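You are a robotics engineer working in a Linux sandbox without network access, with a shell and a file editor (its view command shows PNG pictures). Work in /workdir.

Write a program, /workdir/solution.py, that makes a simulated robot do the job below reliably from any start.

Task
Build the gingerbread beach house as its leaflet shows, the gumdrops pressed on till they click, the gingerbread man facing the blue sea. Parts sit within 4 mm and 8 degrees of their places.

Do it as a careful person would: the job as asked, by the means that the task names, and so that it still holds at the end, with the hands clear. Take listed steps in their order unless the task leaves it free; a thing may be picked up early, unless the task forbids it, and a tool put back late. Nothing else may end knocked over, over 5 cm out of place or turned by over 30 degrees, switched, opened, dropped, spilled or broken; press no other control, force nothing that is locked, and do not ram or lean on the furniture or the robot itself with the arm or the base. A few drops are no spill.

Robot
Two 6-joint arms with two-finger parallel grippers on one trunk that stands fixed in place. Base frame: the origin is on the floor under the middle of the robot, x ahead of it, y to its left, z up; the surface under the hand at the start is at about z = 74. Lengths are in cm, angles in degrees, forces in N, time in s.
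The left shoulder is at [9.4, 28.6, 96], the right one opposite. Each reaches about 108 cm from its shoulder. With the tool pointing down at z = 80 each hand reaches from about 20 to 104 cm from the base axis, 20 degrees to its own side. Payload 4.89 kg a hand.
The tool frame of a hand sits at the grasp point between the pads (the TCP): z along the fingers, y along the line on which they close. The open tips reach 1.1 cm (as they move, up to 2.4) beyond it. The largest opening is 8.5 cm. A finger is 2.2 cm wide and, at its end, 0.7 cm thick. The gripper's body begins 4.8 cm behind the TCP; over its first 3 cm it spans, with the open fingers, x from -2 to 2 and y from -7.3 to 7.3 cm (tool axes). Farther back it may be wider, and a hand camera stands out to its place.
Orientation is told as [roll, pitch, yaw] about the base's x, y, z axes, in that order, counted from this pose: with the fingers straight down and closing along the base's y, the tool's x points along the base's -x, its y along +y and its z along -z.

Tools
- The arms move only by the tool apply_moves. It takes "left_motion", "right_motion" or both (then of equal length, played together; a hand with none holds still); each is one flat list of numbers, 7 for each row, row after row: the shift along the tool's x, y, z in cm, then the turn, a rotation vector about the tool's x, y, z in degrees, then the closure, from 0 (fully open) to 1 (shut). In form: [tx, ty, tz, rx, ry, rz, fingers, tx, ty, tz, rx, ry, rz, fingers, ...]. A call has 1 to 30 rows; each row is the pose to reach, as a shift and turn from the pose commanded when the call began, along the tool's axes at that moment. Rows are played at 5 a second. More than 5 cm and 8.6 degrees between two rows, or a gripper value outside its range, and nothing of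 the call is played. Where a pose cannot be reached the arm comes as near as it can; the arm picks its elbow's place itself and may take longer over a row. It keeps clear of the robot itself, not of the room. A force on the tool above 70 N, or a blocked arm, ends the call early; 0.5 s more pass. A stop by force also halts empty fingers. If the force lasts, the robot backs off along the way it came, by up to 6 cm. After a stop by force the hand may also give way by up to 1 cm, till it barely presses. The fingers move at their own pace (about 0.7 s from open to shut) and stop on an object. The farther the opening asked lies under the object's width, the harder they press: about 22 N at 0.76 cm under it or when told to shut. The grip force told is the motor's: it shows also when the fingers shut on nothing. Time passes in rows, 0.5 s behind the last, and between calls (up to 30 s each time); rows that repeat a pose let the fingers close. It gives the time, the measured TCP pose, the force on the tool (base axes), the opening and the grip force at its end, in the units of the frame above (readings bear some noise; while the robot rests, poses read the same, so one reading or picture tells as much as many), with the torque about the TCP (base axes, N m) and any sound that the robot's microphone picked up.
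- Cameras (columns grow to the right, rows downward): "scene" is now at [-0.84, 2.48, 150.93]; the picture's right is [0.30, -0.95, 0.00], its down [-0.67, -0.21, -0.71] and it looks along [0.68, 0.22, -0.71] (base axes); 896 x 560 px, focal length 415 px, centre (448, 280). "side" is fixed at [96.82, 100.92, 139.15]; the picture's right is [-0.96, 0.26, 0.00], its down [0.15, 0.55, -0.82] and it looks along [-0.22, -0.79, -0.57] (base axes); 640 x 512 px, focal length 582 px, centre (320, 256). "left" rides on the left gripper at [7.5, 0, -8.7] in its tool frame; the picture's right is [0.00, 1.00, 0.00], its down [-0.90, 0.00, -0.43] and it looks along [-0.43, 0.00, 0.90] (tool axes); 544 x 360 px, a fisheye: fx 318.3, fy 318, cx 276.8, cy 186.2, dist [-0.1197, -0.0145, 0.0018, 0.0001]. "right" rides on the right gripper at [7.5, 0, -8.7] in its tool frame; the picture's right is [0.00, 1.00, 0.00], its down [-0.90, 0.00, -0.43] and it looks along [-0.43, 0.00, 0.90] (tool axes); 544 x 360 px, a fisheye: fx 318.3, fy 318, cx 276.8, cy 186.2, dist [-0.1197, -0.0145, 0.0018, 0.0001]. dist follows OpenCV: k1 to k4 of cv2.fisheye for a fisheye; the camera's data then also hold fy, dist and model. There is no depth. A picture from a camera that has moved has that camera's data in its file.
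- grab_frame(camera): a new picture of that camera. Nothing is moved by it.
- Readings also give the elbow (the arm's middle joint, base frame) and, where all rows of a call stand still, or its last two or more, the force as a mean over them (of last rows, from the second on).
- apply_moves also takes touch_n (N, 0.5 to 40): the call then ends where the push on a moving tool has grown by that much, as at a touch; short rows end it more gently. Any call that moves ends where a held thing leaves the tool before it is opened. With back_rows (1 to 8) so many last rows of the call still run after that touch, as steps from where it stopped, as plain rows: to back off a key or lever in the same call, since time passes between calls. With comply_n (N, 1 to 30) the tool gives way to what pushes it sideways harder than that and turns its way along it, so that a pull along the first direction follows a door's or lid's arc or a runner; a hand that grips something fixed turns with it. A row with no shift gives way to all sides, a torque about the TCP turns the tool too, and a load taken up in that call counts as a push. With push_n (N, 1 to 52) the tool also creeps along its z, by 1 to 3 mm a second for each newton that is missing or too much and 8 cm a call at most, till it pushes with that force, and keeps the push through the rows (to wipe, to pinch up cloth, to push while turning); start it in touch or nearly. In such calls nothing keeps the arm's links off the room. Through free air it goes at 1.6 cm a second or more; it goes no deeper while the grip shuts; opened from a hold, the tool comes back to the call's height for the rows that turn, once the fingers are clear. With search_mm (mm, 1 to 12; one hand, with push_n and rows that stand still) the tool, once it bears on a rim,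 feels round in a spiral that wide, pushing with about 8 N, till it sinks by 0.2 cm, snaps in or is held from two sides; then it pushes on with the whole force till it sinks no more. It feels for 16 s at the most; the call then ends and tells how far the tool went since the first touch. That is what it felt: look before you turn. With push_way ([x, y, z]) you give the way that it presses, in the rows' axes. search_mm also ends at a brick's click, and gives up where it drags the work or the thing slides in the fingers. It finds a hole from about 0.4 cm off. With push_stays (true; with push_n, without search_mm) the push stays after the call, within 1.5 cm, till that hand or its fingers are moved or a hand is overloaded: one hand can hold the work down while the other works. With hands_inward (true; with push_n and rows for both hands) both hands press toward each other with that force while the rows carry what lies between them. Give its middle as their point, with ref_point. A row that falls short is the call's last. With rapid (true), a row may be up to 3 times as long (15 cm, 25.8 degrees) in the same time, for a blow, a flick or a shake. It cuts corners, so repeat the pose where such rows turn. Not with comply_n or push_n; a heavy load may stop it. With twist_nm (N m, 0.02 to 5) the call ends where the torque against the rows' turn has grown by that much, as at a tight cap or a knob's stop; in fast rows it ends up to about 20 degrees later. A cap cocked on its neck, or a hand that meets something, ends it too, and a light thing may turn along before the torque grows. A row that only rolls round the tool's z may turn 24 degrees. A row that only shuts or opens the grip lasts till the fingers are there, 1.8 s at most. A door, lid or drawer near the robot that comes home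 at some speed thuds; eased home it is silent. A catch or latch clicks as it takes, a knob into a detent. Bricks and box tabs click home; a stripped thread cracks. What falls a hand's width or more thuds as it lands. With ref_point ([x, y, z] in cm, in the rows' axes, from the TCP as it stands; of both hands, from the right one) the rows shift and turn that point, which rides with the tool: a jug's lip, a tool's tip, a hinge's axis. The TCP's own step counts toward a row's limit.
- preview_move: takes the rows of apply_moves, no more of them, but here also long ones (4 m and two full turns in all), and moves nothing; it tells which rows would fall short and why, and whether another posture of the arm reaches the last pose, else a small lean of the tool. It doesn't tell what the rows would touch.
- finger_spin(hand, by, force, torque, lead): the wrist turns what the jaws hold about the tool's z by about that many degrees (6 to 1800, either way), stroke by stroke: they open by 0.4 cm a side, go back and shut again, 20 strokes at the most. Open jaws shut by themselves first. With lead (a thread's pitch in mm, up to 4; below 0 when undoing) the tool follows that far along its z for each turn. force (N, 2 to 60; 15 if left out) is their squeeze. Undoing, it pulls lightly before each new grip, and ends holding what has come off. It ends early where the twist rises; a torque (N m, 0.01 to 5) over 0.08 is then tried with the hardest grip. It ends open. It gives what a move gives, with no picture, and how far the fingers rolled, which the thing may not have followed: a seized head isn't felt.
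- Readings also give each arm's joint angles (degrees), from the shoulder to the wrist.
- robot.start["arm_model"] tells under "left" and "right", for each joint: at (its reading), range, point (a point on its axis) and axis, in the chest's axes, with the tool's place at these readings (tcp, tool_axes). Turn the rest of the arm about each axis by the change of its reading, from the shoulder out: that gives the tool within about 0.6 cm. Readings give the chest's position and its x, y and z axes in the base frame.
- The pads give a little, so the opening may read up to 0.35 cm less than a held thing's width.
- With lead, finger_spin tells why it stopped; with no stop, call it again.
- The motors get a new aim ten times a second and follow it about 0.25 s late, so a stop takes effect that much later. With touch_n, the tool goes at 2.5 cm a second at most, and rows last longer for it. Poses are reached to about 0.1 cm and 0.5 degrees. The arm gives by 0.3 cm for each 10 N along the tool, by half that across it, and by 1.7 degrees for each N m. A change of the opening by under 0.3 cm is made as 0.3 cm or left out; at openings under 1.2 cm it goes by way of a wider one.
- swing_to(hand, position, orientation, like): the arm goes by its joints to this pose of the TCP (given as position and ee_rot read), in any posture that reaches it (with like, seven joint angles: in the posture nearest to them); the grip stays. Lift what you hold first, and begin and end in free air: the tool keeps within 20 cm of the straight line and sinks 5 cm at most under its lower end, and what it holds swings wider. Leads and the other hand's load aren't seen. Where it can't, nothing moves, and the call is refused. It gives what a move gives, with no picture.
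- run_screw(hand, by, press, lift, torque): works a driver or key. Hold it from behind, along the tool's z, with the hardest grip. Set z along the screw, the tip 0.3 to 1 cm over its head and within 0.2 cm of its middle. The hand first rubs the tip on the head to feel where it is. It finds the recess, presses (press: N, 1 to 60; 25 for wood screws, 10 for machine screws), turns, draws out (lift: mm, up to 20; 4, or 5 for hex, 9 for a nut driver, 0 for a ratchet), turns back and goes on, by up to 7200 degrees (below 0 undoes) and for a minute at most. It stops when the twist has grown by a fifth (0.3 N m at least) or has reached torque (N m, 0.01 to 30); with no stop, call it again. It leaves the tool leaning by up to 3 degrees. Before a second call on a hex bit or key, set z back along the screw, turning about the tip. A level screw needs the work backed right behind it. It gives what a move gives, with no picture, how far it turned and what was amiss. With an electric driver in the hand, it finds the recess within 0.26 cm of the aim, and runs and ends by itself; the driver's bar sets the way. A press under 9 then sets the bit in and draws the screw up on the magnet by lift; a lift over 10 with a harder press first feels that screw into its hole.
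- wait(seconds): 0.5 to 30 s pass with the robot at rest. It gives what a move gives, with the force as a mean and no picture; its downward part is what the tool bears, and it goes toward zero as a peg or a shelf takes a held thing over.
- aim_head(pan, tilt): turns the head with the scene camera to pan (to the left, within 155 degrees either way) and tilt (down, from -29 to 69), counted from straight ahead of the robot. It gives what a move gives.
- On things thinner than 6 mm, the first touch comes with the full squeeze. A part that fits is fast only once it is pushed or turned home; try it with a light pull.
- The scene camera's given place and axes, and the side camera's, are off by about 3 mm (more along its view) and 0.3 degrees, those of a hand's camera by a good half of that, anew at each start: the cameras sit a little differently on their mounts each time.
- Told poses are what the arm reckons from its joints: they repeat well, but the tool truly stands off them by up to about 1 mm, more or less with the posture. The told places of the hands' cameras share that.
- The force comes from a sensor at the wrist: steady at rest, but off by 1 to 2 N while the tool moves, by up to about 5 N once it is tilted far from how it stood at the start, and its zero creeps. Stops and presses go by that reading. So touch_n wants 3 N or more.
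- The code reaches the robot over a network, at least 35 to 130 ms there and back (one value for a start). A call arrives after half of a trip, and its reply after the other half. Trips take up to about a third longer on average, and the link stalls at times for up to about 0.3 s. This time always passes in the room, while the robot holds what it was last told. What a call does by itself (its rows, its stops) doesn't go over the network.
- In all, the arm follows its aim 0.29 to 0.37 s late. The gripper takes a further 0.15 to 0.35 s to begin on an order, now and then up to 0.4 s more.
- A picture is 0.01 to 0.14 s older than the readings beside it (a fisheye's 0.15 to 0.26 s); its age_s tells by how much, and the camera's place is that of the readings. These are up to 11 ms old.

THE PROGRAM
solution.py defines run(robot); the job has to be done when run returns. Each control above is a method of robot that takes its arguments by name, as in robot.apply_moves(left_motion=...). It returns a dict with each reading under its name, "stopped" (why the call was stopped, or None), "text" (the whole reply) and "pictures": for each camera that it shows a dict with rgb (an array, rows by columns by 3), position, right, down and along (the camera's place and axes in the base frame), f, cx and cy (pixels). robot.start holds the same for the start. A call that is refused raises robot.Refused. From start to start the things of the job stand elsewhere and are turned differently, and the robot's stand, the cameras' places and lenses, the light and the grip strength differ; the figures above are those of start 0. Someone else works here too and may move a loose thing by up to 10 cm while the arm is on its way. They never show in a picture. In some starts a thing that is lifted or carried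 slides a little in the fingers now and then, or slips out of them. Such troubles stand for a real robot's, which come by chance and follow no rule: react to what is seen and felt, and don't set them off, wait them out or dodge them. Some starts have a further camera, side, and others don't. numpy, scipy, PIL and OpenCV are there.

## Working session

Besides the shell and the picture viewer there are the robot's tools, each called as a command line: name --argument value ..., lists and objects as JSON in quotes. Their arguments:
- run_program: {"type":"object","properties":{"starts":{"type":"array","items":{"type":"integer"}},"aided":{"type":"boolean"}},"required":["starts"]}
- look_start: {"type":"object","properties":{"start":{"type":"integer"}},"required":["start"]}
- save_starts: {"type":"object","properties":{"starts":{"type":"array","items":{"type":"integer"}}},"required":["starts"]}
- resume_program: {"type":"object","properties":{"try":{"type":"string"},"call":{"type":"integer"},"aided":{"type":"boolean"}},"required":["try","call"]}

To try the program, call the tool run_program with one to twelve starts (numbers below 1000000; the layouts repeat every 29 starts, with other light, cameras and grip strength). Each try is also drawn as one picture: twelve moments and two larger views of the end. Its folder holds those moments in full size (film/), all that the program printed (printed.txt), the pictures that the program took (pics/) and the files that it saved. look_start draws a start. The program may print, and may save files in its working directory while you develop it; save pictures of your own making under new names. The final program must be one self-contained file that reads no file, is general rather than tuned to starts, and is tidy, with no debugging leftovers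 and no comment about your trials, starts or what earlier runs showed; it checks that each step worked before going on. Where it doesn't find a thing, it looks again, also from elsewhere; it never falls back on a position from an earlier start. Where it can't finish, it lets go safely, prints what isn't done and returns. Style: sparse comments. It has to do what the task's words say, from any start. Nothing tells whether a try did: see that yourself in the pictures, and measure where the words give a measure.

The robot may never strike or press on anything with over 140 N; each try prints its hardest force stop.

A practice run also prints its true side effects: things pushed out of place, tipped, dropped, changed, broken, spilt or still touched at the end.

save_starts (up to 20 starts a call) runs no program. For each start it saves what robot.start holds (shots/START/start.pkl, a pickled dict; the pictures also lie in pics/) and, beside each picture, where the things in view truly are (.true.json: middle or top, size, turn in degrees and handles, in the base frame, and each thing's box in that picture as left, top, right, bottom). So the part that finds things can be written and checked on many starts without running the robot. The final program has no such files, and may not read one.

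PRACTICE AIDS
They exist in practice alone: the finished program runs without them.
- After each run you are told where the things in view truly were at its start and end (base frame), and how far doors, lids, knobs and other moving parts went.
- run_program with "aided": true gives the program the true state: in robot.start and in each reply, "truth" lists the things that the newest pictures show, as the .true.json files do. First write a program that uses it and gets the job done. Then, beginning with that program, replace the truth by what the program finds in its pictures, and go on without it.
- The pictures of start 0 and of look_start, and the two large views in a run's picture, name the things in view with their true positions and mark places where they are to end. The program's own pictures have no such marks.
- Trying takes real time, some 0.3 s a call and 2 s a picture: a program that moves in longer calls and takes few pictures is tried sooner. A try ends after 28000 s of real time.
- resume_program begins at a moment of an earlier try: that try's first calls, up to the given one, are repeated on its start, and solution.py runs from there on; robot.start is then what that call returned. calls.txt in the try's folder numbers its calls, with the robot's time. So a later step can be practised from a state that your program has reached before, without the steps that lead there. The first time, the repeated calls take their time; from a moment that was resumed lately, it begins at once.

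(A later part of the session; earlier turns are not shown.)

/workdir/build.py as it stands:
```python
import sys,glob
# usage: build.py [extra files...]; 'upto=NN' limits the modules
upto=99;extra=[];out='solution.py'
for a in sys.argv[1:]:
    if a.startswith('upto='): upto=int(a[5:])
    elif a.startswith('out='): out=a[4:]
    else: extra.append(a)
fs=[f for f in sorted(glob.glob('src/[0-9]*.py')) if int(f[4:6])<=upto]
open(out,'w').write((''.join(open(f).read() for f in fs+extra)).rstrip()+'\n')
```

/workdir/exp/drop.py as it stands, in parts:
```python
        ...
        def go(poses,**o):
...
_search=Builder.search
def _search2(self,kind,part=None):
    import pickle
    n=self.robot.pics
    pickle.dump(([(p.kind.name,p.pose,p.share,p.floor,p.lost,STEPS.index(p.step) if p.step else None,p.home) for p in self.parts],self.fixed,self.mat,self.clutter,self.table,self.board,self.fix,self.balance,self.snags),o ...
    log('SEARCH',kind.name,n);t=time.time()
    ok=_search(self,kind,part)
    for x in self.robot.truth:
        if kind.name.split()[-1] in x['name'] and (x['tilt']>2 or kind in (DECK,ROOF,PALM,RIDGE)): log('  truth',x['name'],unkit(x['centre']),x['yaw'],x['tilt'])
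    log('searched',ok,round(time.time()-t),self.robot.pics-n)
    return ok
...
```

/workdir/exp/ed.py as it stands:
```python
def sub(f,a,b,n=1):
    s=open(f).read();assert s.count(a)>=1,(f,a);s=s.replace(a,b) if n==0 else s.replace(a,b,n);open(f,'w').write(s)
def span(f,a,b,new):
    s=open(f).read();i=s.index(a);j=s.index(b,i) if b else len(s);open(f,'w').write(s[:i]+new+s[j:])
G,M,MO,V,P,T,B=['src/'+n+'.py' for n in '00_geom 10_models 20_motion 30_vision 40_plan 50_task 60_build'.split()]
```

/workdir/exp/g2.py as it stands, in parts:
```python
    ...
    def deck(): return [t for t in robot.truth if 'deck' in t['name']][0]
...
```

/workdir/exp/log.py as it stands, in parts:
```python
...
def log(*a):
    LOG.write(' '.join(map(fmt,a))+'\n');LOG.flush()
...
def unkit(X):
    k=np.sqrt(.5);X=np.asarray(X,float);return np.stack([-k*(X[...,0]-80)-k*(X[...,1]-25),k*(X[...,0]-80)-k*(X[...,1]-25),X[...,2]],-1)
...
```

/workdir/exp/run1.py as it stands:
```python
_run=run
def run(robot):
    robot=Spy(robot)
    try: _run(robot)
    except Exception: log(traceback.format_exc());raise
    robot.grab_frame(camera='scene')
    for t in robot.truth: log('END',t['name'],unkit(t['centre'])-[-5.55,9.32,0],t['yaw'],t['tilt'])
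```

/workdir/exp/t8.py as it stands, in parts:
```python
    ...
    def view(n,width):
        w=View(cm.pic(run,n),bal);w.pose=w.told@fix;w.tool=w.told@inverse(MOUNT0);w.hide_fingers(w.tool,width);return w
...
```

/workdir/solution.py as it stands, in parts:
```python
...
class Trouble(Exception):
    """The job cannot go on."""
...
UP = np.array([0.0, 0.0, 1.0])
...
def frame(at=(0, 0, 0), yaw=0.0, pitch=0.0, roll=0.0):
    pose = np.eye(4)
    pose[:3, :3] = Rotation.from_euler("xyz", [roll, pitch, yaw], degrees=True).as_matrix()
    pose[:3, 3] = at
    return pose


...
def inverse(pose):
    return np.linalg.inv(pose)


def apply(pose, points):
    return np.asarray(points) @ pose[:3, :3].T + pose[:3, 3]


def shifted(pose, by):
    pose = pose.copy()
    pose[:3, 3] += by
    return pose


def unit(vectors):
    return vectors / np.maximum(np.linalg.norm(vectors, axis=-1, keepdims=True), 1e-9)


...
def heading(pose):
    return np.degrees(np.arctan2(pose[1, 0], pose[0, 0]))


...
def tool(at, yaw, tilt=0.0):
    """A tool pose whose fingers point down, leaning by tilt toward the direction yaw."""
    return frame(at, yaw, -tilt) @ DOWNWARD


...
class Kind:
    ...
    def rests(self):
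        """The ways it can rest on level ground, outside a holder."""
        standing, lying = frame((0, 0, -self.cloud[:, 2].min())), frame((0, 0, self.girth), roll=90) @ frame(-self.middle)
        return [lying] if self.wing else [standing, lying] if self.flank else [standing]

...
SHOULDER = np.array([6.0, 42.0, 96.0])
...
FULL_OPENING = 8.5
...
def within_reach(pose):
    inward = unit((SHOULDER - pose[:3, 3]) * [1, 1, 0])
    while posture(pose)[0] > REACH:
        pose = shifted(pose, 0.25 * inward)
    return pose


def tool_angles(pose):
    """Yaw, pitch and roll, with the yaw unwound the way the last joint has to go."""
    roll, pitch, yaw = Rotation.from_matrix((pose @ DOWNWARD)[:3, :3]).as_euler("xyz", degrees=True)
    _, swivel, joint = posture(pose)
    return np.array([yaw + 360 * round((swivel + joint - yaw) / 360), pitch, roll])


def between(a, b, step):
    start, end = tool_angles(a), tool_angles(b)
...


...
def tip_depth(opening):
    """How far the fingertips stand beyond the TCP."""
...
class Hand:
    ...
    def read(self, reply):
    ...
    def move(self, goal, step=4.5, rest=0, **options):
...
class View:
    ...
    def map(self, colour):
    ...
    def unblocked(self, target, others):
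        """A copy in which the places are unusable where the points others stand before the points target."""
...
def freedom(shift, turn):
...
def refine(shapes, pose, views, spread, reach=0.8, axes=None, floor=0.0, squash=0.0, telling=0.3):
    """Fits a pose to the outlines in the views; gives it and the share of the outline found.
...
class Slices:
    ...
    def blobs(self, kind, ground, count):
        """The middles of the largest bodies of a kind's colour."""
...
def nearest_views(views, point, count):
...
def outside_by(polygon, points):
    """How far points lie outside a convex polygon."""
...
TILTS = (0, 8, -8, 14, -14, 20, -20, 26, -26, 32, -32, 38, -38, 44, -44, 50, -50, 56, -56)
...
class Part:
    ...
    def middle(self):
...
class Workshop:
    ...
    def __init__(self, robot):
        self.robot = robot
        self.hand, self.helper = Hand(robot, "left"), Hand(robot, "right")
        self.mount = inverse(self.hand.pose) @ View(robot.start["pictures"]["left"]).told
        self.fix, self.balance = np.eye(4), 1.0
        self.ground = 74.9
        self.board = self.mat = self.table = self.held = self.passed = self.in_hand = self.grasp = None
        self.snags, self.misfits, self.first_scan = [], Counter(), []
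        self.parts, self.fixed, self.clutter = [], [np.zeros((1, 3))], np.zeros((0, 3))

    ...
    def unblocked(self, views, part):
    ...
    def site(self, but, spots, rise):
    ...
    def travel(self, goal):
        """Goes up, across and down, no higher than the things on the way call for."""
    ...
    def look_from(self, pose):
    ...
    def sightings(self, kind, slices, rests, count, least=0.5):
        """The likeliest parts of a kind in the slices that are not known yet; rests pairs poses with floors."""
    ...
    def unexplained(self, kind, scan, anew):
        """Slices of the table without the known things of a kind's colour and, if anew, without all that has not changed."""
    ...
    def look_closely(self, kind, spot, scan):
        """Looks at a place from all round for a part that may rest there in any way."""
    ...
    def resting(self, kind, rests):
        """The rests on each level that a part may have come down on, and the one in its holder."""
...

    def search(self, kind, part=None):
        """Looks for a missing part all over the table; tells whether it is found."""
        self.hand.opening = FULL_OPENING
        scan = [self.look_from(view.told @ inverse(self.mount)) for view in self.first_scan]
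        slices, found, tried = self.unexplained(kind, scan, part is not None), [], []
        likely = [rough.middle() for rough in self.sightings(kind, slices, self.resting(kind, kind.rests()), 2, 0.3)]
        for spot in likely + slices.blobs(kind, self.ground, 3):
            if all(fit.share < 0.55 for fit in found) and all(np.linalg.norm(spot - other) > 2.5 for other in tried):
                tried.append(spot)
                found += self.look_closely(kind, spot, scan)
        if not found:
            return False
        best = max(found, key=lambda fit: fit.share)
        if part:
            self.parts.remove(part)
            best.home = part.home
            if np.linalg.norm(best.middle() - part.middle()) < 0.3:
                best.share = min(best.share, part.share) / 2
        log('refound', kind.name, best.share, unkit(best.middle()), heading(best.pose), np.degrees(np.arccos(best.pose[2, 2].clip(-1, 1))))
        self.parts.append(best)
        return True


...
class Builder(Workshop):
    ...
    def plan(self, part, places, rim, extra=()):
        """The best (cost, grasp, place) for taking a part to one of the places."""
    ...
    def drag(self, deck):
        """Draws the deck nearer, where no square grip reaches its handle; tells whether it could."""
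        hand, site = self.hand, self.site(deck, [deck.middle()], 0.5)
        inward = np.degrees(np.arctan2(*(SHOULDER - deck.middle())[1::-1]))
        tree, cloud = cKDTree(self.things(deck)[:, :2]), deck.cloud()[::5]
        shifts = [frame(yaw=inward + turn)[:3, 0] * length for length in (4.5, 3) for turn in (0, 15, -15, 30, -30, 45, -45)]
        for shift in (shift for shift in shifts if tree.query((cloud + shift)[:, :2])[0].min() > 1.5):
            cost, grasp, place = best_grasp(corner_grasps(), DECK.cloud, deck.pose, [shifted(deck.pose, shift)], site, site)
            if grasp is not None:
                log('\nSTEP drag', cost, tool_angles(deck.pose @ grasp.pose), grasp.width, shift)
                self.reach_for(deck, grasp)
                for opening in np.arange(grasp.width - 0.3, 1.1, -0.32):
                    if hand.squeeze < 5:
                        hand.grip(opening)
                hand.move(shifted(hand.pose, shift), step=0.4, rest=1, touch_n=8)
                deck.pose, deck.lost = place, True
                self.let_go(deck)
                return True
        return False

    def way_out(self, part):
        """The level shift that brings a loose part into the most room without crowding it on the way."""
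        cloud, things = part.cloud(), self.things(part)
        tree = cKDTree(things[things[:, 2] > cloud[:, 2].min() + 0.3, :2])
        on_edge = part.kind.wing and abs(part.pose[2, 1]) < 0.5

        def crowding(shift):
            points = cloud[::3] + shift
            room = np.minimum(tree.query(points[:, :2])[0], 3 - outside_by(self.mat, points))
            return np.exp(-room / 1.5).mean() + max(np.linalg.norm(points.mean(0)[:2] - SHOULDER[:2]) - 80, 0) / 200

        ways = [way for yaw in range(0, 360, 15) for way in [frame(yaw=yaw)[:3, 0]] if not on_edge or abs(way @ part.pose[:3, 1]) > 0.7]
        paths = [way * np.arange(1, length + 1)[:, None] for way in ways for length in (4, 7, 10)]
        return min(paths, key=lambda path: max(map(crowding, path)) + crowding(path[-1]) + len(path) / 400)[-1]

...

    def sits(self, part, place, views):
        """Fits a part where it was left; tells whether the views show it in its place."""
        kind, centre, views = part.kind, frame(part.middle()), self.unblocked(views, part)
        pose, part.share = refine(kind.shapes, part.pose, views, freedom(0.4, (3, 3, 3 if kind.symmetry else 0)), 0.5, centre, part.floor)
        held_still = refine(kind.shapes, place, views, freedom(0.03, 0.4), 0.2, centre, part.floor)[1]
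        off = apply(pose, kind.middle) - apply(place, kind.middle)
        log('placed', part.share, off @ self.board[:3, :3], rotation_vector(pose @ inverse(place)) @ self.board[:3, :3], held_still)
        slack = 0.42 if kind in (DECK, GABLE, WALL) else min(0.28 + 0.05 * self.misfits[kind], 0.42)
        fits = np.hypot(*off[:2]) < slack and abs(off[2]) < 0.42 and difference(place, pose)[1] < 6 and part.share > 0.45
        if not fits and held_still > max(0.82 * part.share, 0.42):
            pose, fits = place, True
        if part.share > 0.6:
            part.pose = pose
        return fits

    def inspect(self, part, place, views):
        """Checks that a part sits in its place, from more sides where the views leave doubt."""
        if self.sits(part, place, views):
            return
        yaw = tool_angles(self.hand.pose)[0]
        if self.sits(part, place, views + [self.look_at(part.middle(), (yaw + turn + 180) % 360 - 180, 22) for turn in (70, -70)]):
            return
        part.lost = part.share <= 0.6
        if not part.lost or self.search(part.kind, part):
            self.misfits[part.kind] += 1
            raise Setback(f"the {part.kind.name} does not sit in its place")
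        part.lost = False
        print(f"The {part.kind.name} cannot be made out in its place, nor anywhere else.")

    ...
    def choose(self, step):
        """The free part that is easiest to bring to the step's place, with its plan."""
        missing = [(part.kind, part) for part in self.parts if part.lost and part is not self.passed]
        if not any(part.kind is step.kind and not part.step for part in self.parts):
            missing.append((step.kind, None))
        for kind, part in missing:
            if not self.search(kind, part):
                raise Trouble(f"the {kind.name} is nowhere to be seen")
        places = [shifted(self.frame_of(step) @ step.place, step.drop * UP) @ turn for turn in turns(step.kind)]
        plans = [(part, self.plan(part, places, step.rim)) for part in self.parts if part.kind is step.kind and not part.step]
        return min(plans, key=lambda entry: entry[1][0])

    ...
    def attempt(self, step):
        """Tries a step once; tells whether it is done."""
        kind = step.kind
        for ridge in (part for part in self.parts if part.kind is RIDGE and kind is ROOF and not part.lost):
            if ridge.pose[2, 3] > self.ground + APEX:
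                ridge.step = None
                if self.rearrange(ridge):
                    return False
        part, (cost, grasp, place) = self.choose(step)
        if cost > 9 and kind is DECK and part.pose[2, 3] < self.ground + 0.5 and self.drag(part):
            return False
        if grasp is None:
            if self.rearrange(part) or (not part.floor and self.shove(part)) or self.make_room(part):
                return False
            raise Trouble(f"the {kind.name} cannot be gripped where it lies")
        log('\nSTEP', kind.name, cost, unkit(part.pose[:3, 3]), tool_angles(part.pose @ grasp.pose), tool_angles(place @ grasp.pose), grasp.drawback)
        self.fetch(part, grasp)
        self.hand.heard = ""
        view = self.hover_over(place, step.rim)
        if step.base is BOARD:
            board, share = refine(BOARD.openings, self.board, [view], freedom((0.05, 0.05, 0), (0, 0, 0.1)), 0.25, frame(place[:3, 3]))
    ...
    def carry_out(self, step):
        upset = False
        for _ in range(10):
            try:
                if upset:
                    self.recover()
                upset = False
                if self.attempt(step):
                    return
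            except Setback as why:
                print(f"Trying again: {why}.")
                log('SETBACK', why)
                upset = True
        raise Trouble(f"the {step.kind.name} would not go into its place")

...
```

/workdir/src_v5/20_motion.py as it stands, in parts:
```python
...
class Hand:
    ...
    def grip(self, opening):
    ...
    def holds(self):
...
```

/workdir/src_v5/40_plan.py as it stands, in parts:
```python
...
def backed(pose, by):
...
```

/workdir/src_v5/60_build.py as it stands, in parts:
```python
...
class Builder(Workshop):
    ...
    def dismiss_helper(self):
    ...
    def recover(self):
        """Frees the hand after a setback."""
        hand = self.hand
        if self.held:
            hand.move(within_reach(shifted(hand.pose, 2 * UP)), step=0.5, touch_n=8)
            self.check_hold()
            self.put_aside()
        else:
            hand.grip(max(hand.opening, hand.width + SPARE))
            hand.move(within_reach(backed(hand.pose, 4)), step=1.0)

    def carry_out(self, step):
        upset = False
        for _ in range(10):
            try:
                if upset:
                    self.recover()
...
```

```bash
cd /workdir && PYTHONPATH=exp python3 - <<'E'
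from ed import *
span(T,'    def search(self, kind, part=None):',None,'''    def search(self, kind, scan, part=None):
        """Looks for a missing part all over the table; one that is found replaces the lost one."""
        slices, found, tried = self.unexplained(kind, scan, part is not None), [], []
        likely = [rough.middle() for rough in self.sightings(kind, slices, self.resting(kind, kind.rests()), 2, 0.3)]
        for spot in likely + slices.blobs(kind, self.ground, 3):
            if all(fit.share < 0.55 for fit in found) and all(np.linalg.norm(spot - other) > 2.5 for other in tried):
                tried.append(spot)
                found += self.look_closely(kind, spot, scan)
        for best in sorted(found, key=lambda fit: fit.share)[-1:]:
            if part:
                self.parts.remove(part)
                best.home = part.home
                if np.linalg.norm(best.middle() - part.middle()) < 0.3:
                    best.share = min(best.share, part.share) / 2
            log('refound', kind.name, best.share, unkit(best.middle()), heading(best.pose), np.degrees(np.arccos(best.pose[2, 2].clip(-1, 1))))
            self.parts.append(best)

    def spares(self, kind):
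        return [part for part in self.parts if part.kind is kind and not part.step and not part.lost]

    def take_stock(self, wanted=None):
        """Looks the table over again and searches for the parts that are not where they were, and for the kind wanted."""
        self.hand.opening, self.stale = FULL_OPENING, False
        scan = [self.look_from(view.told @ inverse(self.mount)) for view in self.first_scan]
        for part in self.parts:
            if not (part.step or part.lost or part is self.passed):
                views = self.unblocked(nearest_views(scan, part.middle(), 7), part)
                share = refine(part.kind.shapes, part.pose, views, freedom(0.2, 2), 0.4, frame(part.middle()), part.floor)[1]
                log('stock', part.kind.name, share, part.share)
                part.lost = share < 0.55 * part.share
        for part in [part for part in self.parts if part.lost]:
            self.search(part.kind, scan, part)
        if wanted and not self.spares(wanted):
            self.search(wanted, scan)


''')
sub(T,'self.snags, self.misfits, self.first_scan = [], Counter(), []','self.snags, self.misfits, self.first_scan, self.stale = [], Counter(), [], False')
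sub(B,'''        if not part.lost or self.search(part.kind, part):
''','''        if part.lost:
            self.take_stock()
        if not part.lost or part not in self.parts:
''')
span(B,'        missing = [(part.kind, part)','        places = [shifted(self.frame_of','''        if self.stale or not self.spares(step.kind):
            self.take_stock(step.kind)
        if not self.spares(step.kind):
            raise Trouble(f"the {step.kind.name} is nowhere to be seen")
''')
sub(B,'''        plans = [(part, self.plan(part, places, step.rim)) for part in self.parts if part.kind is step.kind and not part.step]
        return min(plans, key=lambda entry: entry[1][0])''','''        return min(((part, self.plan(part, places, step.rim)) for part in self.spares(step.kind)), key=lambda entry: entry[1][0])''')
sub(B,'''        part, (cost, grasp, place) = self.choose(step)
''','''        part, (cost, grasp, place) = self.choose(step)
        if grasp is None and not self.passed:
            self.stale = True
            part, (cost, grasp, place) = self.choose(step)
''')
sub(B,"deck.pose, deck.lost = place, True","deck.pose, deck.lost, self.stale = place, True, True")
sub(B,'''                log('SETBACK', why)
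                upset = True''','''                log('SETBACK', why)
                upset = self.stale = True''')
span(B,'    def way_out(self, part):','    def sits(self','''    def ways_out(self, part):
        """Level shifts for a loose part, first those that bring it into most room without crowding it on the way."""
        cloud, things = part.cloud(), self.things(part)
        low = cloud[:, 2].min()
        tree = cKDTree(things[things[:, 2] > low + 0.3, :2])
        on_edge = part.kind.wing and abs(part.pose[2, 1]) < 0.5

        def crowding(shift):
            points, outside = cloud[::3] + shift, outside_by(self.mat, cloud[::3] + shift)
            if self.table.query(points[:, :2])[0].max() > 1.5:
                return np.inf
            room = np.minimum(tree.query(points[:, :2])[0], outside if low < self.ground - 0.5 else 3 - outside)
            return np.exp(-room / 1.5).mean() + max(np.linalg.norm(points.mean(0)[:2] - SHOULDER[:2]) - 80, 0) / 200

        ways = [way for yaw in range(0, 360, 15) for way in [frame(yaw=yaw)[:3, 0]] if not on_edge or abs(way @ part.pose[:3, 1]) > 0.7]
        paths = [way * np.arange(1, length + 1)[:, None] for way in ways for length in (3, 5, 8)]
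        rated = [(max(map(crowding, path)) + crowding(path[-1]) + len(path) / 400, path[-1]) for path in paths]
        return [shift for cost, shift in sorted(rated, key=lambda entry: entry[0]) if cost < np.inf]

    def shove(self, part):
        """Pushes a part that offers no grip into the open with the shut fingers; tells whether it could."""
        hand, cloud = self.hand, part.cloud()
        low, high = np.percentile(cloud[:, 2], (0, 100))
        height = low + 0.15 if high - low < 2 else low + 0.6 * (high - low)
        here, there = self.site(None, [part.middle()], 1.5), self.site(part, [part.middle()], 1.5)
        for shift in self.ways_out(part):
            lane = frame((*cloud[:, :2].mean(0), height), np.degrees(np.arctan2(shift[1], shift[0])))
            local = apply(inverse(lane), cloud[cloud[:, 2] > height])
            start = lane @ frame((local[abs(local[:, 1]) < 1.5, 0].min(initial=0) - 1.7, 0, 0))
            poses = [start @ tool((0, 0, 1.1 * np.sin(np.radians(abs(tilt)))), yaw, tilt) @ frame((0, 0, -tip_depth(0)))
                     for yaw in (90, -90) for tilt in TILTS[:7]]
            shift = shift + unit(shift)
            cost, pose = min(((here.cost(pose, 0.0) + max(there.cost(shifted(pose, shift * share), 0.0) for share in (0.3, 0.6, 1)), pose)
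                              for pose in poses), key=lambda entry: entry[0])
            if cost < 12:
                log('\\nSTEP shove', part.kind.name, unkit(part.middle()), unkit(part.middle() + shift), cost, tool_angles(pose))
                hand.opening, self.stale = 0.0, True
                self.travel(within_reach(shifted(pose, (high - height + 2) * UP)))
                if hand.move(pose, step=0.5, rest=1, touch_n=4):
                    hand.move(shifted(pose, shift), step=0.4, rest=1, touch_n=8)
                else:
                    self.snags.append(pose)
                part.lost = True
                self.go([shifted(hand.pose, -0.4 * unit(shift))] + between(hand.pose, within_reach(shifted(hand.pose, 6 * UP - 0.4 * unit(shift))), 1.5))
                return True
        return False

''')
E
python3 - <<'E'
s=open('/workdir/exp/drop.py').read()
s=s.replace('def _search2(self,kind,part=None):','def _search2(self,kind,scan,part=None):').replace('ok=_search(self,kind,part)','ok=_search(self,kind,scan,part)')
open('/workdir/exp/drop.py','w').write(s)
E
python3 build.py exp/log.py exp/run1.py && python3 -m pyflakes solution.py 2>/dev/null | head; python3 -c "import ast;ast.parse(open('solution.py').read())"; grep -n "passed" src/*.py | cut -c1-170
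```

```text
src/40_plan.py:112:        for passed in (pose, backed(pose, 2.5), backed(pose, 5), top, backed(top, BACK / 2), hover, shifted(hover, 3 * UP)):
src/40_plan.py:113:            rooms = np.minimum(rooms, clearances(passed, opening, self.cloud))
src/50_task.py:29:        self.board = self.mat = self.table = self.held = self.passed = self.in_hand = self.grasp = None
src/50_task.py:34:        helper = [hand_cloud(self.helper.pose, self.helper.width)] if self.passed else []
src/50_task.py:293:            if not (part.step or part.lost or part is self.passed):
src/60_build.py:117:        helper.opening, self.passed = 2.4, part
src/60_build.py:134:        if self.passed:
src/60_build.py:138:            self.passed = None
src/60_build.py:416:        if grasp is None and not self.passed:
src/60_build.py:516:            if self.passed:
```

```bash
cd /workdir && PYTHONPATH=exp python3 - <<'E'
from ed import *
sub(B,'''            hand.move(within_reach(backed(hand.pose, 4)), step=1.0)
''','''            hand.move(within_reach(backed(hand.pose, 4)), step=1.0)
        if self.passed:
            self.helper.grip(0.15)
            self.passed.lost = not self.helper.holds()
            if self.passed.lost:
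                self.dismiss_helper()
''')
E
python3 build.py exp/log.py exp/run1.py
```

```text
(no output)
```

run_program --starts '[203,204,205,206,207,208,209,210,211,212]' --aided true

```text
start 203: the program ran to its end; ended at 928 s after 453 calls; force stops 0; side effects: none; picture: runs/023_start203/film.png
truly, at the start (base frame, cm): candy stilt middle [59.9, 22.8, 77.9], turned -135.0 degrees; candy stilt middle [56.5, 19.4, 77.9], turned -135.0 degrees; candy stilt middle [53.1, 16.1, 77.9], turned -135.0 degrees; candy stilt middle [49.7, 12.7, 77.9], turned -135.0 degrees; gingerbread deck middle [106.4, 33.7, 76.0], turned 124.0 degrees; gingerbread gable middle [100.5, 44.5, 79.8], turned -135.0 degrees; gingerbread wall middle [94.0, 51.0, 77.6], turned -135.0 degrees; gingerbread roof middle [81.9, 40.3, 75.8], turned -135.0 degrees; gingerbread gable middle [97.2, 47.7, 79.8], turned -135.0 degrees; gingerbread wall middle [90.7, 54.2, 77.6], turned -135.0 degrees; gingerbread roof middle [75.4, 33.8, 75.8], turned -135.0 degrees; ridge candy middle [87.1, 45.5, 76.2], turned -135.0 degrees; palm trunk middle [61.3, 3.0, 81.6], turned -135.0 degrees; palm top middle [74.0, 8.3, 75.6], turned -54.0 degrees; cookie surfboard middle [62.6, 15.9, 78.6], turned -135.0 degrees; gingerbread man middle [56.4, 9.8, 78.3], turned -135.0 degrees
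truly, at the end (base frame, cm): candy stilt middle [83.3, 21.5, 78.3], turned -120.0 degrees; candy stilt middle [91.4, 29.6, 78.3], turned -135.0 degrees; candy stilt middle [89.7, 15.1, 78.3], turned -134.0 degrees; candy stilt middle [97.8, 23.2, 78.3], turned -120.0 degrees; gingerbread deck middle [90.5, 22.4, 80.8], turned 45.0 degrees; gingerbread gable middle [88.5, 24.3, 84.2], turned -135.0 degrees; gingerbread wall middle [88.3, 20.1, 83.1], turned 135.0 degrees; gingerbread roof middle [88.3, 20.2, 88.0], turned -135.0 degrees; gingerbread gable middle [92.5, 20.3, 84.2], turned -135.0 degrees; gingerbread wall middle [92.8, 24.6, 83.1], turned 134.0 degrees; gingerbread roof middle [92.7, 24.5, 88.0], turned -135.0 degrees; ridge candy middle [90.5, 22.3, 89.5], turned -135.0 degrees; palm trunk middle [83.5, 11.6, 82.0], turned -120.0 degrees; palm top middle [83.5, 11.6, 88.2], turned -44.0 degrees; cookie surfboard middle [78.9, 20.4, 79.0], turned -135.0 degrees; gingerbread man middle [77.9, 16.0, 78.6], turned -135.0 degrees
The beach house is built.

start 204: the program ran to its end; ended at 712 s after 309 calls; force stops 0; side effects: none; picture: runs/023_start204/film.png
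truly, at the start (base frame, cm): candy stilt middle [59.9, 22.8, 77.9], turned -135.0 degrees; candy stilt middle [56.5, 19.4, 77.9], turned -135.0 degrees; candy stilt middle [53.1, 16.1, 77.9], turned -135.0 degrees; candy stilt middle [49.7, 12.7, 77.9], turned -135.0 degrees; gingerbread deck middle [106.3, 36.5, 76.0], turned -135.0 degrees; gingerbread gable middle [100.5, 44.5, 79.8], turned -135.0 degrees; gingerbread wall middle [94.0, 51.0, 77.6], turned -135.0 degrees; gingerbread roof middle [81.9, 40.3, 75.8], turned -135.0 degrees; gingerbread gable middle [97.2, 47.7, 79.8], turned -135.0 degrees; gingerbread wall middle [90.7, 54.2, 77.6], turned -135.0 degrees; gingerbread roof middle [70.8, 35.7, 75.8], turned 46.0 degrees; ridge candy middle [87.1, 45.5, 76.2], turned -135.0 degrees; palm trunk middle [61.3, 3.0, 81.6], turned -135.0 degrees; palm top middle [64.6, 8.6, 75.6], turned -64.0 degrees; cookie surfboard middle [62.6, 15.9, 78.6], turned -135.0 degrees; gingerbread man middle [56.4, 9.8, 78.3], turned -135.0 degrees
truly, at the end (base frame, cm): candy stilt middle [91.4, 29.5, 78.3], turned -15.0 degrees; candy stilt middle [60.1, 21.0, 75.6], turned 87.0 degrees; candy stilt middle [97.7, 23.1, 78.3], turned -120.0 degrees; candy stilt middle [49.7, 12.7, 77.9], turned -135.0 degrees; gingerbread deck middle [106.3, 36.5, 76.0], turned -135.0 degrees; gingerbread gable middle [100.5, 44.5, 79.8], turned -135.0 degrees; gingerbread wall middle [94.0, 51.0, 77.6], turned -135.0 degrees; gingerbread roof middle [81.9, 40.3, 75.8], turned -135.0 degrees; gingerbread gable middle [97.2, 47.7, 79.8], turned -135.0 degrees; gingerbread wall middle [90.7, 54.2, 77.6], turned -135.0 degrees; gingerbread roof middle [70.8, 35.7, 75.8], turned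 46.0 degrees; ridge candy middle [87.1, 45.5, 76.2], turned -135.0 degrees; palm trunk middle [61.3, 3.0, 81.6], turned -135.0 degrees; palm top middle [64.6, 8.6, 75.6], turned -64.0 degrees; cookie surfboard middle [62.6, 15.9, 78.6], turned -135.0 degrees; gingerbread man middle [56.4, 9.8, 78.3], turned -135.0 degrees
Trying again: the stilt left the fingers.
Trying again: the stilt left the fingers.
Stopped: the stilt cannot be gripped where it lies.
Not done: stilt, stilt, deck, green gumdrop, red gumdrop, green gumdrop, red gumdrop, gable, gable, wall, wall, roof, roof, ridge, palm trunk, palm top, gingerbread man, surfboard.

start 205: the program ran to its end; ended at 755 s after 454 calls; force stops 0; side effects: none; picture: runs/023_start205/film.png
truly, at the start (base frame, cm): candy stilt middle [59.9, 22.8, 77.9], turned -135.0 degrees; candy stilt middle [56.5, 19.4, 77.9], turned -135.0 degrees; candy stilt middle [53.1, 16.1, 77.9], turned -135.0 degrees; candy stilt middle [49.7, 12.7, 77.9], turned -135.0 degrees; gingerbread deck middle [106.4, 34.2, 76.0], turned -49.0 degrees; gingerbread gable middle [100.5, 44.5, 79.8], turned -135.0 degrees; gingerbread wall middle [94.0, 51.0, 77.6], turned -135.0 degrees; gingerbread roof middle [83.3, 39.3, 75.8], turned -24.0 degrees; gingerbread gable middle [97.2, 47.7, 79.8], turned -135.0 degrees; gingerbread wall middle [90.7, 54.2, 77.6], turned -135.0 degrees; gingerbread roof middle [75.4, 33.8, 75.8], turned -135.0 degrees; ridge candy middle [87.1, 45.5, 76.2], turned -135.0 degrees; palm trunk middle [61.3, 3.0, 81.6], turned -135.0 degrees; palm top middle [69.1, -3.7, 75.6], turned 58.0 degrees; cookie surfboard middle [62.6, 15.9, 78.6], turned -135.0 degrees; gingerbread man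 middle [56.4, 9.8, 78.3], turned -135.0 degrees
truly, at the end (base frame, cm): candy stilt middle [83.3, 21.4, 78.3], turned -123.0 degrees; candy stilt middle [91.4, 29.5, 78.3], turned -135.0 degrees; candy stilt middle [89.7, 15.1, 78.3], turned -135.0 degrees; candy stilt middle [97.8, 23.1, 78.3], turned -122.0 degrees; gingerbread deck middle [90.5, 22.3, 80.8], turned -135.0 degrees; gingerbread gable middle [88.5, 24.2, 84.2], turned -135.0 degrees; gingerbread wall middle [88.3, 19.9, 83.1], turned 135.0 degrees; gingerbread roof middle [88.3, 20.0, 88.1], turned 45.0 degrees; gingerbread gable middle [92.5, 20.2, 84.2], turned -134.0 degrees; gingerbread wall middle [92.7, 24.6, 83.1], turned 136.0 degrees; gingerbread roof middle [92.7, 24.4, 88.0], turned -135.0 degrees; ridge candy middle [90.5, 22.2, 89.5], turned -135.0 degrees; palm trunk middle [83.4, 11.5, 82.0], turned -117.0 degrees; palm top middle [83.4, 11.5, 88.2], turned 74.0 degrees; cookie surfboard middle [79.0, 20.3, 79.0], turned -134.0 degrees; gingerbread man middle [78.0, 16.0, 78.6], turned -135.0 degrees
The beach house is built.

start 206: the simulator could not run this start; take another

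start 207: the program ran to its end; ended at 898 s after 505 calls; force stops 0; side effects: none; picture: runs/023_start207/film.png
truly, at the start (base frame, cm): candy stilt middle [59.9, 22.8, 77.9], turned -135.0 degrees; candy stilt middle [56.5, 19.4, 77.9], turned -135.0 degrees; candy stilt middle [53.1, 16.1, 77.9], turned -135.0 degrees; candy stilt middle [49.7, 12.7, 77.9], turned -135.0 degrees; gingerbread deck middle [109.4, 34.6, 76.0], turned 24.0 degrees; gingerbread gable middle [100.5, 44.5, 79.8], turned -135.0 degrees; gingerbread wall middle [94.0, 51.0, 77.6], turned -135.0 degrees; gingerbread roof middle [77.2, 44.7, 75.8], turned -38.0 degrees; gingerbread gable middle [97.2, 47.7, 79.8], turned -135.0 degrees; gingerbread wall middle [90.7, 54.2, 77.6], turned -135.0 degrees; gingerbread roof middle [75.4, 33.8, 75.8], turned -135.0 degrees; ridge candy middle [87.1, 45.5, 76.2], turned -135.0 degrees; palm trunk middle [61.3, 3.0, 81.6], turned -135.0 degrees; palm top middle [75.2, 3.1, 75.6], turned 95.0 degrees; cookie surfboard middle [62.6, 15.9, 78.6], turned -135.0 degrees; gingerbread man middle [56.4, 9.8, 78.3], turned -135.0 degrees
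truly, at the end (base frame, cm): candy stilt middle [83.3, 21.5, 78.3], turned -122.0 degrees; candy stilt middle [91.4, 29.6, 78.3], turned -136.0 degrees; candy stilt middle [89.7, 15.1, 78.3], turned -136.0 degrees; candy stilt middle [97.8, 23.2, 78.3], turned -122.0 degrees; gingerbread deck middle [90.5, 22.4, 80.8], turned 46.0 degrees; gingerbread gable middle [88.5, 24.3, 84.2], turned -135.0 degrees; gingerbread wall middle [88.2, 20.0, 83.1], turned 135.0 degrees; gingerbread roof middle [88.3, 20.1, 88.0], turned 46.0 degrees; gingerbread gable middle [92.5, 20.4, 84.2], turned -135.0 degrees; gingerbread wall middle [92.8, 24.6, 83.1], turned 135.0 degrees; gingerbread roof middle [92.7, 24.5, 88.0], turned -135.0 degrees; ridge candy middle [90.5, 22.4, 89.5], turned -134.0 degrees; palm trunk middle [83.4, 11.6, 82.0], turned -120.0 degrees; palm top middle [83.4, 11.6, 88.2], turned 75.0 degrees; cookie surfboard middle [78.9, 20.3, 79.0], turned -135.0 degrees; gingerbread man middle [77.9, 16.0, 78.6], turned -135.0 degrees
Trying again: the roof is not where it was.
The beach house is built.

start 208: the program ran to its end; ended at 952 s after 506 calls; force stops 0; side effects: none; picture: runs/023_start208/film.png
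truly, at the start (base frame, cm): candy stilt middle [59.9, 22.8, 77.9], turned -135.0 degrees; candy stilt middle [56.5, 19.4, 77.9], turned -135.0 degrees; candy stilt middle [53.1, 16.1, 77.9], turned -135.0 degrees; candy stilt middle [49.7, 12.7, 77.9], turned -135.0 degrees; gingerbread deck middle [106.1, 32.8, 76.0], turned 147.0 degrees; gingerbread gable middle [100.5, 44.5, 79.8], turned -135.0 degrees; gingerbread wall middle [94.0, 51.0, 77.6], turned -135.0 degrees; gingerbread roof middle [81.9, 41.3, 75.8], turned -144.0 degrees; gingerbread gable middle [97.2, 47.7, 79.8], turned -135.0 degrees; gingerbread wall middle [90.7, 54.2, 77.6], turned -135.0 degrees; gingerbread roof middle [69.2, 28.4, 75.8], turned 173.0 degrees; ridge candy middle [87.1, 45.5, 76.2], turned -135.0 degrees; palm trunk middle [61.3, 3.0, 81.6], turned -135.0 degrees; palm top middle [67.0, -3.7, 75.6], turned 64.0 degrees; cookie surfboard middle [62.6, 15.9, 78.6], turned -135.0 degrees; gingerbread man middle [56.4, 9.8, 78.3], turned -135.0 degrees
truly, at the end (base frame, cm): candy stilt middle [83.3, 21.5, 78.3], turned -120.0 degrees; candy stilt middle [91.4, 29.6, 78.3], turned -134.0 degrees; candy stilt middle [89.7, 15.1, 78.3], turned -134.0 degrees; candy stilt middle [97.8, 23.2, 78.3], turned -120.0 degrees; gingerbread deck middle [90.5, 22.3, 80.8], turned -135.0 degrees; gingerbread gable middle [88.6, 24.2, 84.2], turned -135.0 degrees; gingerbread wall middle [88.3, 20.0, 83.1], turned 135.0 degrees; gingerbread roof middle [92.8, 24.4, 88.0], turned -135.0 degrees; gingerbread gable middle [92.5, 20.2, 84.2], turned -135.0 degrees; gingerbread wall middle [92.9, 24.5, 83.1], turned 135.0 degrees; gingerbread roof middle [88.3, 20.0, 88.0], turned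 -135.0 degrees; ridge candy middle [90.6, 22.2, 89.5], turned -135.0 degrees; palm trunk middle [83.4, 11.5, 82.0], turned -121.0 degrees; palm top middle [83.5, 11.5, 88.2], turned 135.0 degrees; cookie surfboard middle [78.9, 20.4, 79.0], turned -135.0 degrees; gingerbread man middle [78.0, 15.9, 78.6], turned -135.0 degrees
Trying again: the roof is not where it was.
The beach house is built.

start 209: the program ran to its end; ended at 953 s after 514 calls; force stops 0; side effects: none; picture: runs/023_start209/film.png
truly, at the start (base frame, cm): candy stilt middle [59.9, 29.9, 77.9], turned -135.0 degrees; candy stilt middle [56.5, 26.5, 77.9], turned -135.0 degrees; candy stilt middle [53.1, 23.1, 77.9], turned -135.0 degrees; candy stilt middle [49.7, 19.7, 77.9], turned -135.0 degrees; gingerbread deck middle [106.3, 43.6, 76.0], turned -135.0 degrees; gingerbread gable middle [100.5, 51.5, 79.8], turned -135.0 degrees; gingerbread wall middle [94.0, 58.1, 77.6], turned -135.0 degrees; gingerbread roof middle [81.9, 47.4, 75.8], turned -135.0 degrees; gingerbread gable middle [97.2, 54.8, 79.8], turned -135.0 degrees; gingerbread wall middle [90.7, 61.3, 77.6], turned -135.0 degrees; gingerbread roof middle [71.0, 45.3, 75.8], turned -45.0 degrees; ridge candy middle [87.1, 52.6, 76.2], turned -135.0 degrees; palm trunk middle [61.3, 10.1, 81.6], turned -135.0 degrees; palm top middle [69.4, 10.0, 75.6], turned 149.0 degrees; cookie surfboard middle [62.6, 23.0, 78.6], turned -135.0 degrees; gingerbread man middle [56.4, 16.8, 78.3], turned -135.0 degrees
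truly, at the end (base frame, cm): candy stilt middle [97.8, 30.3, 78.3], turned -136.0 degrees; candy stilt middle [91.4, 36.6, 78.3], turned -135.0 degrees; candy stilt middle [89.7, 22.2, 78.3], turned -149.0 degrees; candy stilt middle [83.3, 28.5, 78.3], turned -121.0 degrees; gingerbread deck middle [90.5, 29.4, 80.8], turned -135.0 degrees; gingerbread gable middle [88.5, 31.3, 84.2], turned -135.0 degrees; gingerbread wall middle [88.3, 27.1, 83.1], turned 135.0 degrees; gingerbread roof middle [92.7, 31.5, 88.0], turned -135.0 degrees; gingerbread gable middle [92.5, 27.4, 84.2], turned -135.0 degrees; gingerbread wall middle [92.8, 31.5, 83.1], turned 135.0 degrees; gingerbread roof middle [88.3, 27.2, 88.0], turned 45.0 degrees; ridge candy middle [90.5, 29.4, 89.5], turned -135.0 degrees; palm trunk middle [83.4, 18.7, 82.0], turned -121.0 degrees; palm top middle [83.5, 18.7, 88.2], turned 137.0 degrees; cookie surfboard middle [78.9, 27.5, 79.0], turned -135.0 degrees; gingerbread man middle [77.9, 23.1, 78.6], turned -135.0 degrees
Trying again: the roof left the fingers.
The beach house is built.

start 210: the program ran to its end; ended at 799 s after 447 calls; force stops 0; side effects: none; picture: runs/023_start210/film.png
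truly, at the start (base frame, cm): candy stilt middle [59.9, 22.8, 77.9], turned -135.0 degrees; candy stilt middle [56.5, 19.4, 77.9], turned -135.0 degrees; candy stilt middle [53.1, 16.1, 77.9], turned -135.0 degrees; candy stilt middle [49.7, 12.7, 77.9], turned -135.0 degrees; gingerbread deck middle [106.3, 36.5, 76.0], turned -135.0 degrees; gingerbread gable middle [100.5, 44.5, 79.8], turned -135.0 degrees; gingerbread wall middle [94.0, 51.0, 77.6], turned -135.0 degrees; gingerbread roof middle [81.9, 40.3, 75.8], turned -135.0 degrees; gingerbread gable middle [97.2, 47.7, 79.8], turned -135.0 degrees; gingerbread wall middle [90.7, 54.2, 77.6], turned -135.0 degrees; gingerbread roof middle [75.4, 33.8, 75.8], turned -135.0 degrees; ridge candy middle [87.1, 45.5, 76.2], turned -135.0 degrees; palm trunk middle [61.3, 3.0, 81.6], turned -135.0 degrees; palm top middle [68.0, 9.8, 75.6], turned -135.0 degrees; cookie surfboard middle [62.6, 15.9, 78.6], turned -135.0 degrees; gingerbread man middle [56.4, 9.8, 78.3], turned -135.0 degrees
truly, at the end (base frame, cm): candy stilt middle [83.3, 21.5, 78.3], turned -120.0 degrees; candy stilt middle [91.4, 29.6, 78.3], turned -135.0 degrees; candy stilt middle [89.7, 15.1, 78.3], turned -135.0 degrees; candy stilt middle [97.8, 23.2, 78.3], turned -121.0 degrees; gingerbread deck middle [90.5, 22.3, 80.8], turned -135.0 degrees; gingerbread gable middle [88.4, 24.3, 84.2], turned -135.0 degrees; gingerbread wall middle [88.3, 20.1, 83.1], turned 135.0 degrees; gingerbread roof middle [92.6, 24.6, 88.0], turned -134.0 degrees; gingerbread gable middle [92.5, 20.4, 84.2], turned -135.0 degrees; gingerbread wall middle [92.7, 24.6, 83.1], turned 136.0 degrees; gingerbread roof middle [88.2, 20.2, 88.0], turned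 -134.0 degrees; ridge candy middle [90.4, 22.4, 89.5], turned -134.0 degrees; palm trunk middle [83.4, 11.6, 82.0], turned -122.0 degrees; palm top middle [83.4, 11.7, 88.2], turned -106.0 degrees; cookie surfboard middle [79.0, 20.4, 79.0], turned -135.0 degrees; gingerbread man middle [77.9, 15.9, 78.6], turned -134.0 degrees
The beach house is built.

start 211: the program ran to its end; ended at 1213 s after 595 calls; force stops 0; side effects: none; picture: runs/023_start211/film.png
truly, at the start (base frame, cm): candy stilt middle [59.9, 22.8, 77.9], turned -135.0 degrees; candy stilt middle [56.5, 19.4, 77.9], turned -135.0 degrees; candy stilt middle [53.1, 16.1, 77.9], turned -135.0 degrees; candy stilt middle [49.7, 12.7, 77.9], turned -135.0 degrees; gingerbread deck middle [108.3, 34.5, 76.0], turned 74.0 degrees; gingerbread gable middle [100.5, 44.5, 79.8], turned -135.0 degrees; gingerbread wall middle [94.0, 51.0, 77.6], turned -135.0 degrees; gingerbread roof middle [81.9, 40.3, 75.8], turned -135.0 degrees; gingerbread gable middle [97.2, 47.7, 79.8], turned -135.0 degrees; gingerbread wall middle [90.7, 54.2, 77.6], turned -135.0 degrees; gingerbread roof middle [73.2, 30.1, 75.8], turned 122.0 degrees; ridge candy middle [87.1, 45.5, 76.2], turned -135.0 degrees; palm trunk middle [61.3, 3.0, 81.6], turned -135.0 degrees; palm top middle [66.8, -0.8, 75.6], turned 7.0 degrees; cookie surfboard middle [62.6, 15.9, 78.6], turned -135.0 degrees; gingerbread man middle [56.4, 9.8, 78.3], turned -135.0 degrees
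truly, at the end (base frame, cm): candy stilt middle [83.3, 21.4, 78.3], turned -120.0 degrees; candy stilt middle [91.3, 29.6, 78.3], turned -134.0 degrees; candy stilt middle [89.7, 15.1, 78.3], turned -135.0 degrees; candy stilt middle [97.8, 23.2, 78.3], turned -124.0 degrees; gingerbread deck middle [90.5, 22.3, 80.8], turned 45.0 degrees; gingerbread gable middle [88.5, 24.2, 84.2], turned -135.0 degrees; gingerbread wall middle [88.2, 20.0, 83.1], turned 135.0 degrees; gingerbread roof middle [92.7, 24.4, 88.0], turned -135.0 degrees; gingerbread gable middle [92.4, 20.3, 84.2], turned -135.0 degrees; gingerbread wall middle [92.7, 24.6, 83.1], turned 135.0 degrees; gingerbread roof middle [88.3, 20.0, 88.0], turned -135.0 degrees; ridge candy middle [90.5, 22.2, 89.5], turned -135.0 degrees; palm trunk middle [83.4, 11.5, 82.0], turned -119.0 degrees; palm top middle [83.4, 11.5, 88.2], turned 14.0 degrees; cookie surfboard middle [62.6, 15.9, 78.6], turned -135.0 degrees; gingerbread man middle [51.2, 4.7, 76.3], turned 42.0 degrees
Trying again: the gingerbread man left the fingers.
Trying again: the gingerbread man left the fingers.
Stopped: the gingerbread man is nowhere to be seen.
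Not done: gingerbread man, surfboard.

start 212: the program ran to its end; ended at 738 s after 447 calls; force stops 0; side effects: none; picture: runs/023_start212/film.png
truly, at the start (base frame, cm): candy stilt middle [59.9, 22.8, 77.9], turned -135.0 degrees; candy stilt middle [56.5, 19.4, 77.9], turned -135.0 degrees; candy stilt middle [53.1, 16.1, 77.9], turned -135.0 degrees; candy stilt middle [49.7, 12.7, 77.9], turned -135.0 degrees; gingerbread deck middle [106.3, 36.5, 76.0], turned -135.0 degrees; gingerbread gable middle [100.5, 44.5, 79.8], turned -135.0 degrees; gingerbread wall middle [94.0, 51.0, 77.6], turned -135.0 degrees; gingerbread roof middle [83.3, 40.3, 75.8], turned 32.0 degrees; gingerbread gable middle [97.2, 47.7, 79.8], turned -135.0 degrees; gingerbread wall middle [90.7, 54.2, 77.6], turned -135.0 degrees; gingerbread roof middle [75.4, 33.8, 75.8], turned -135.0 degrees; ridge candy middle [87.1, 45.5, 76.2], turned -135.0 degrees; palm trunk middle [61.3, 3.0, 81.6], turned -135.0 degrees; palm top middle [67.2, 0.9, 75.6], turned 58.0 degrees; cookie surfboard middle [62.6, 15.9, 78.6], turned -135.0 degrees; gingerbread man middle [56.4, 9.8, 78.3], turned -135.0 degrees
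truly, at the end (base frame, cm): candy stilt middle [83.3, 21.5, 78.3], turned -120.0 degrees; candy stilt middle [91.4, 29.6, 78.3], turned -135.0 degrees; candy stilt middle [89.7, 15.1, 78.3], turned -135.0 degrees; candy stilt middle [97.8, 23.2, 78.3], turned -120.0 degrees; gingerbread deck middle [90.5, 22.3, 80.8], turned -135.0 degrees; gingerbread gable middle [88.5, 24.3, 84.2], turned -135.0 degrees; gingerbread wall middle [88.3, 20.1, 83.1], turned 135.0 degrees; gingerbread roof middle [88.4, 20.0, 88.0], turned 45.0 degrees; gingerbread gable middle [92.5, 20.3, 84.2], turned -136.0 degrees; gingerbread wall middle [92.8, 24.6, 83.1], turned 135.0 degrees; gingerbread roof middle [92.7, 24.5, 88.0], turned -135.0 degrees; ridge candy middle [90.5, 22.3, 89.5], turned -135.0 degrees; palm trunk middle [83.4, 11.6, 82.0], turned -120.0 degrees; palm top middle [83.5, 11.6, 88.2], turned 75.0 degrees; cookie surfboard middle [79.0, 20.4, 79.0], turned -134.0 degrees; gingerbread man middle [77.9, 15.9, 78.6], turned -135.0 degrees
The beach house is built.
```

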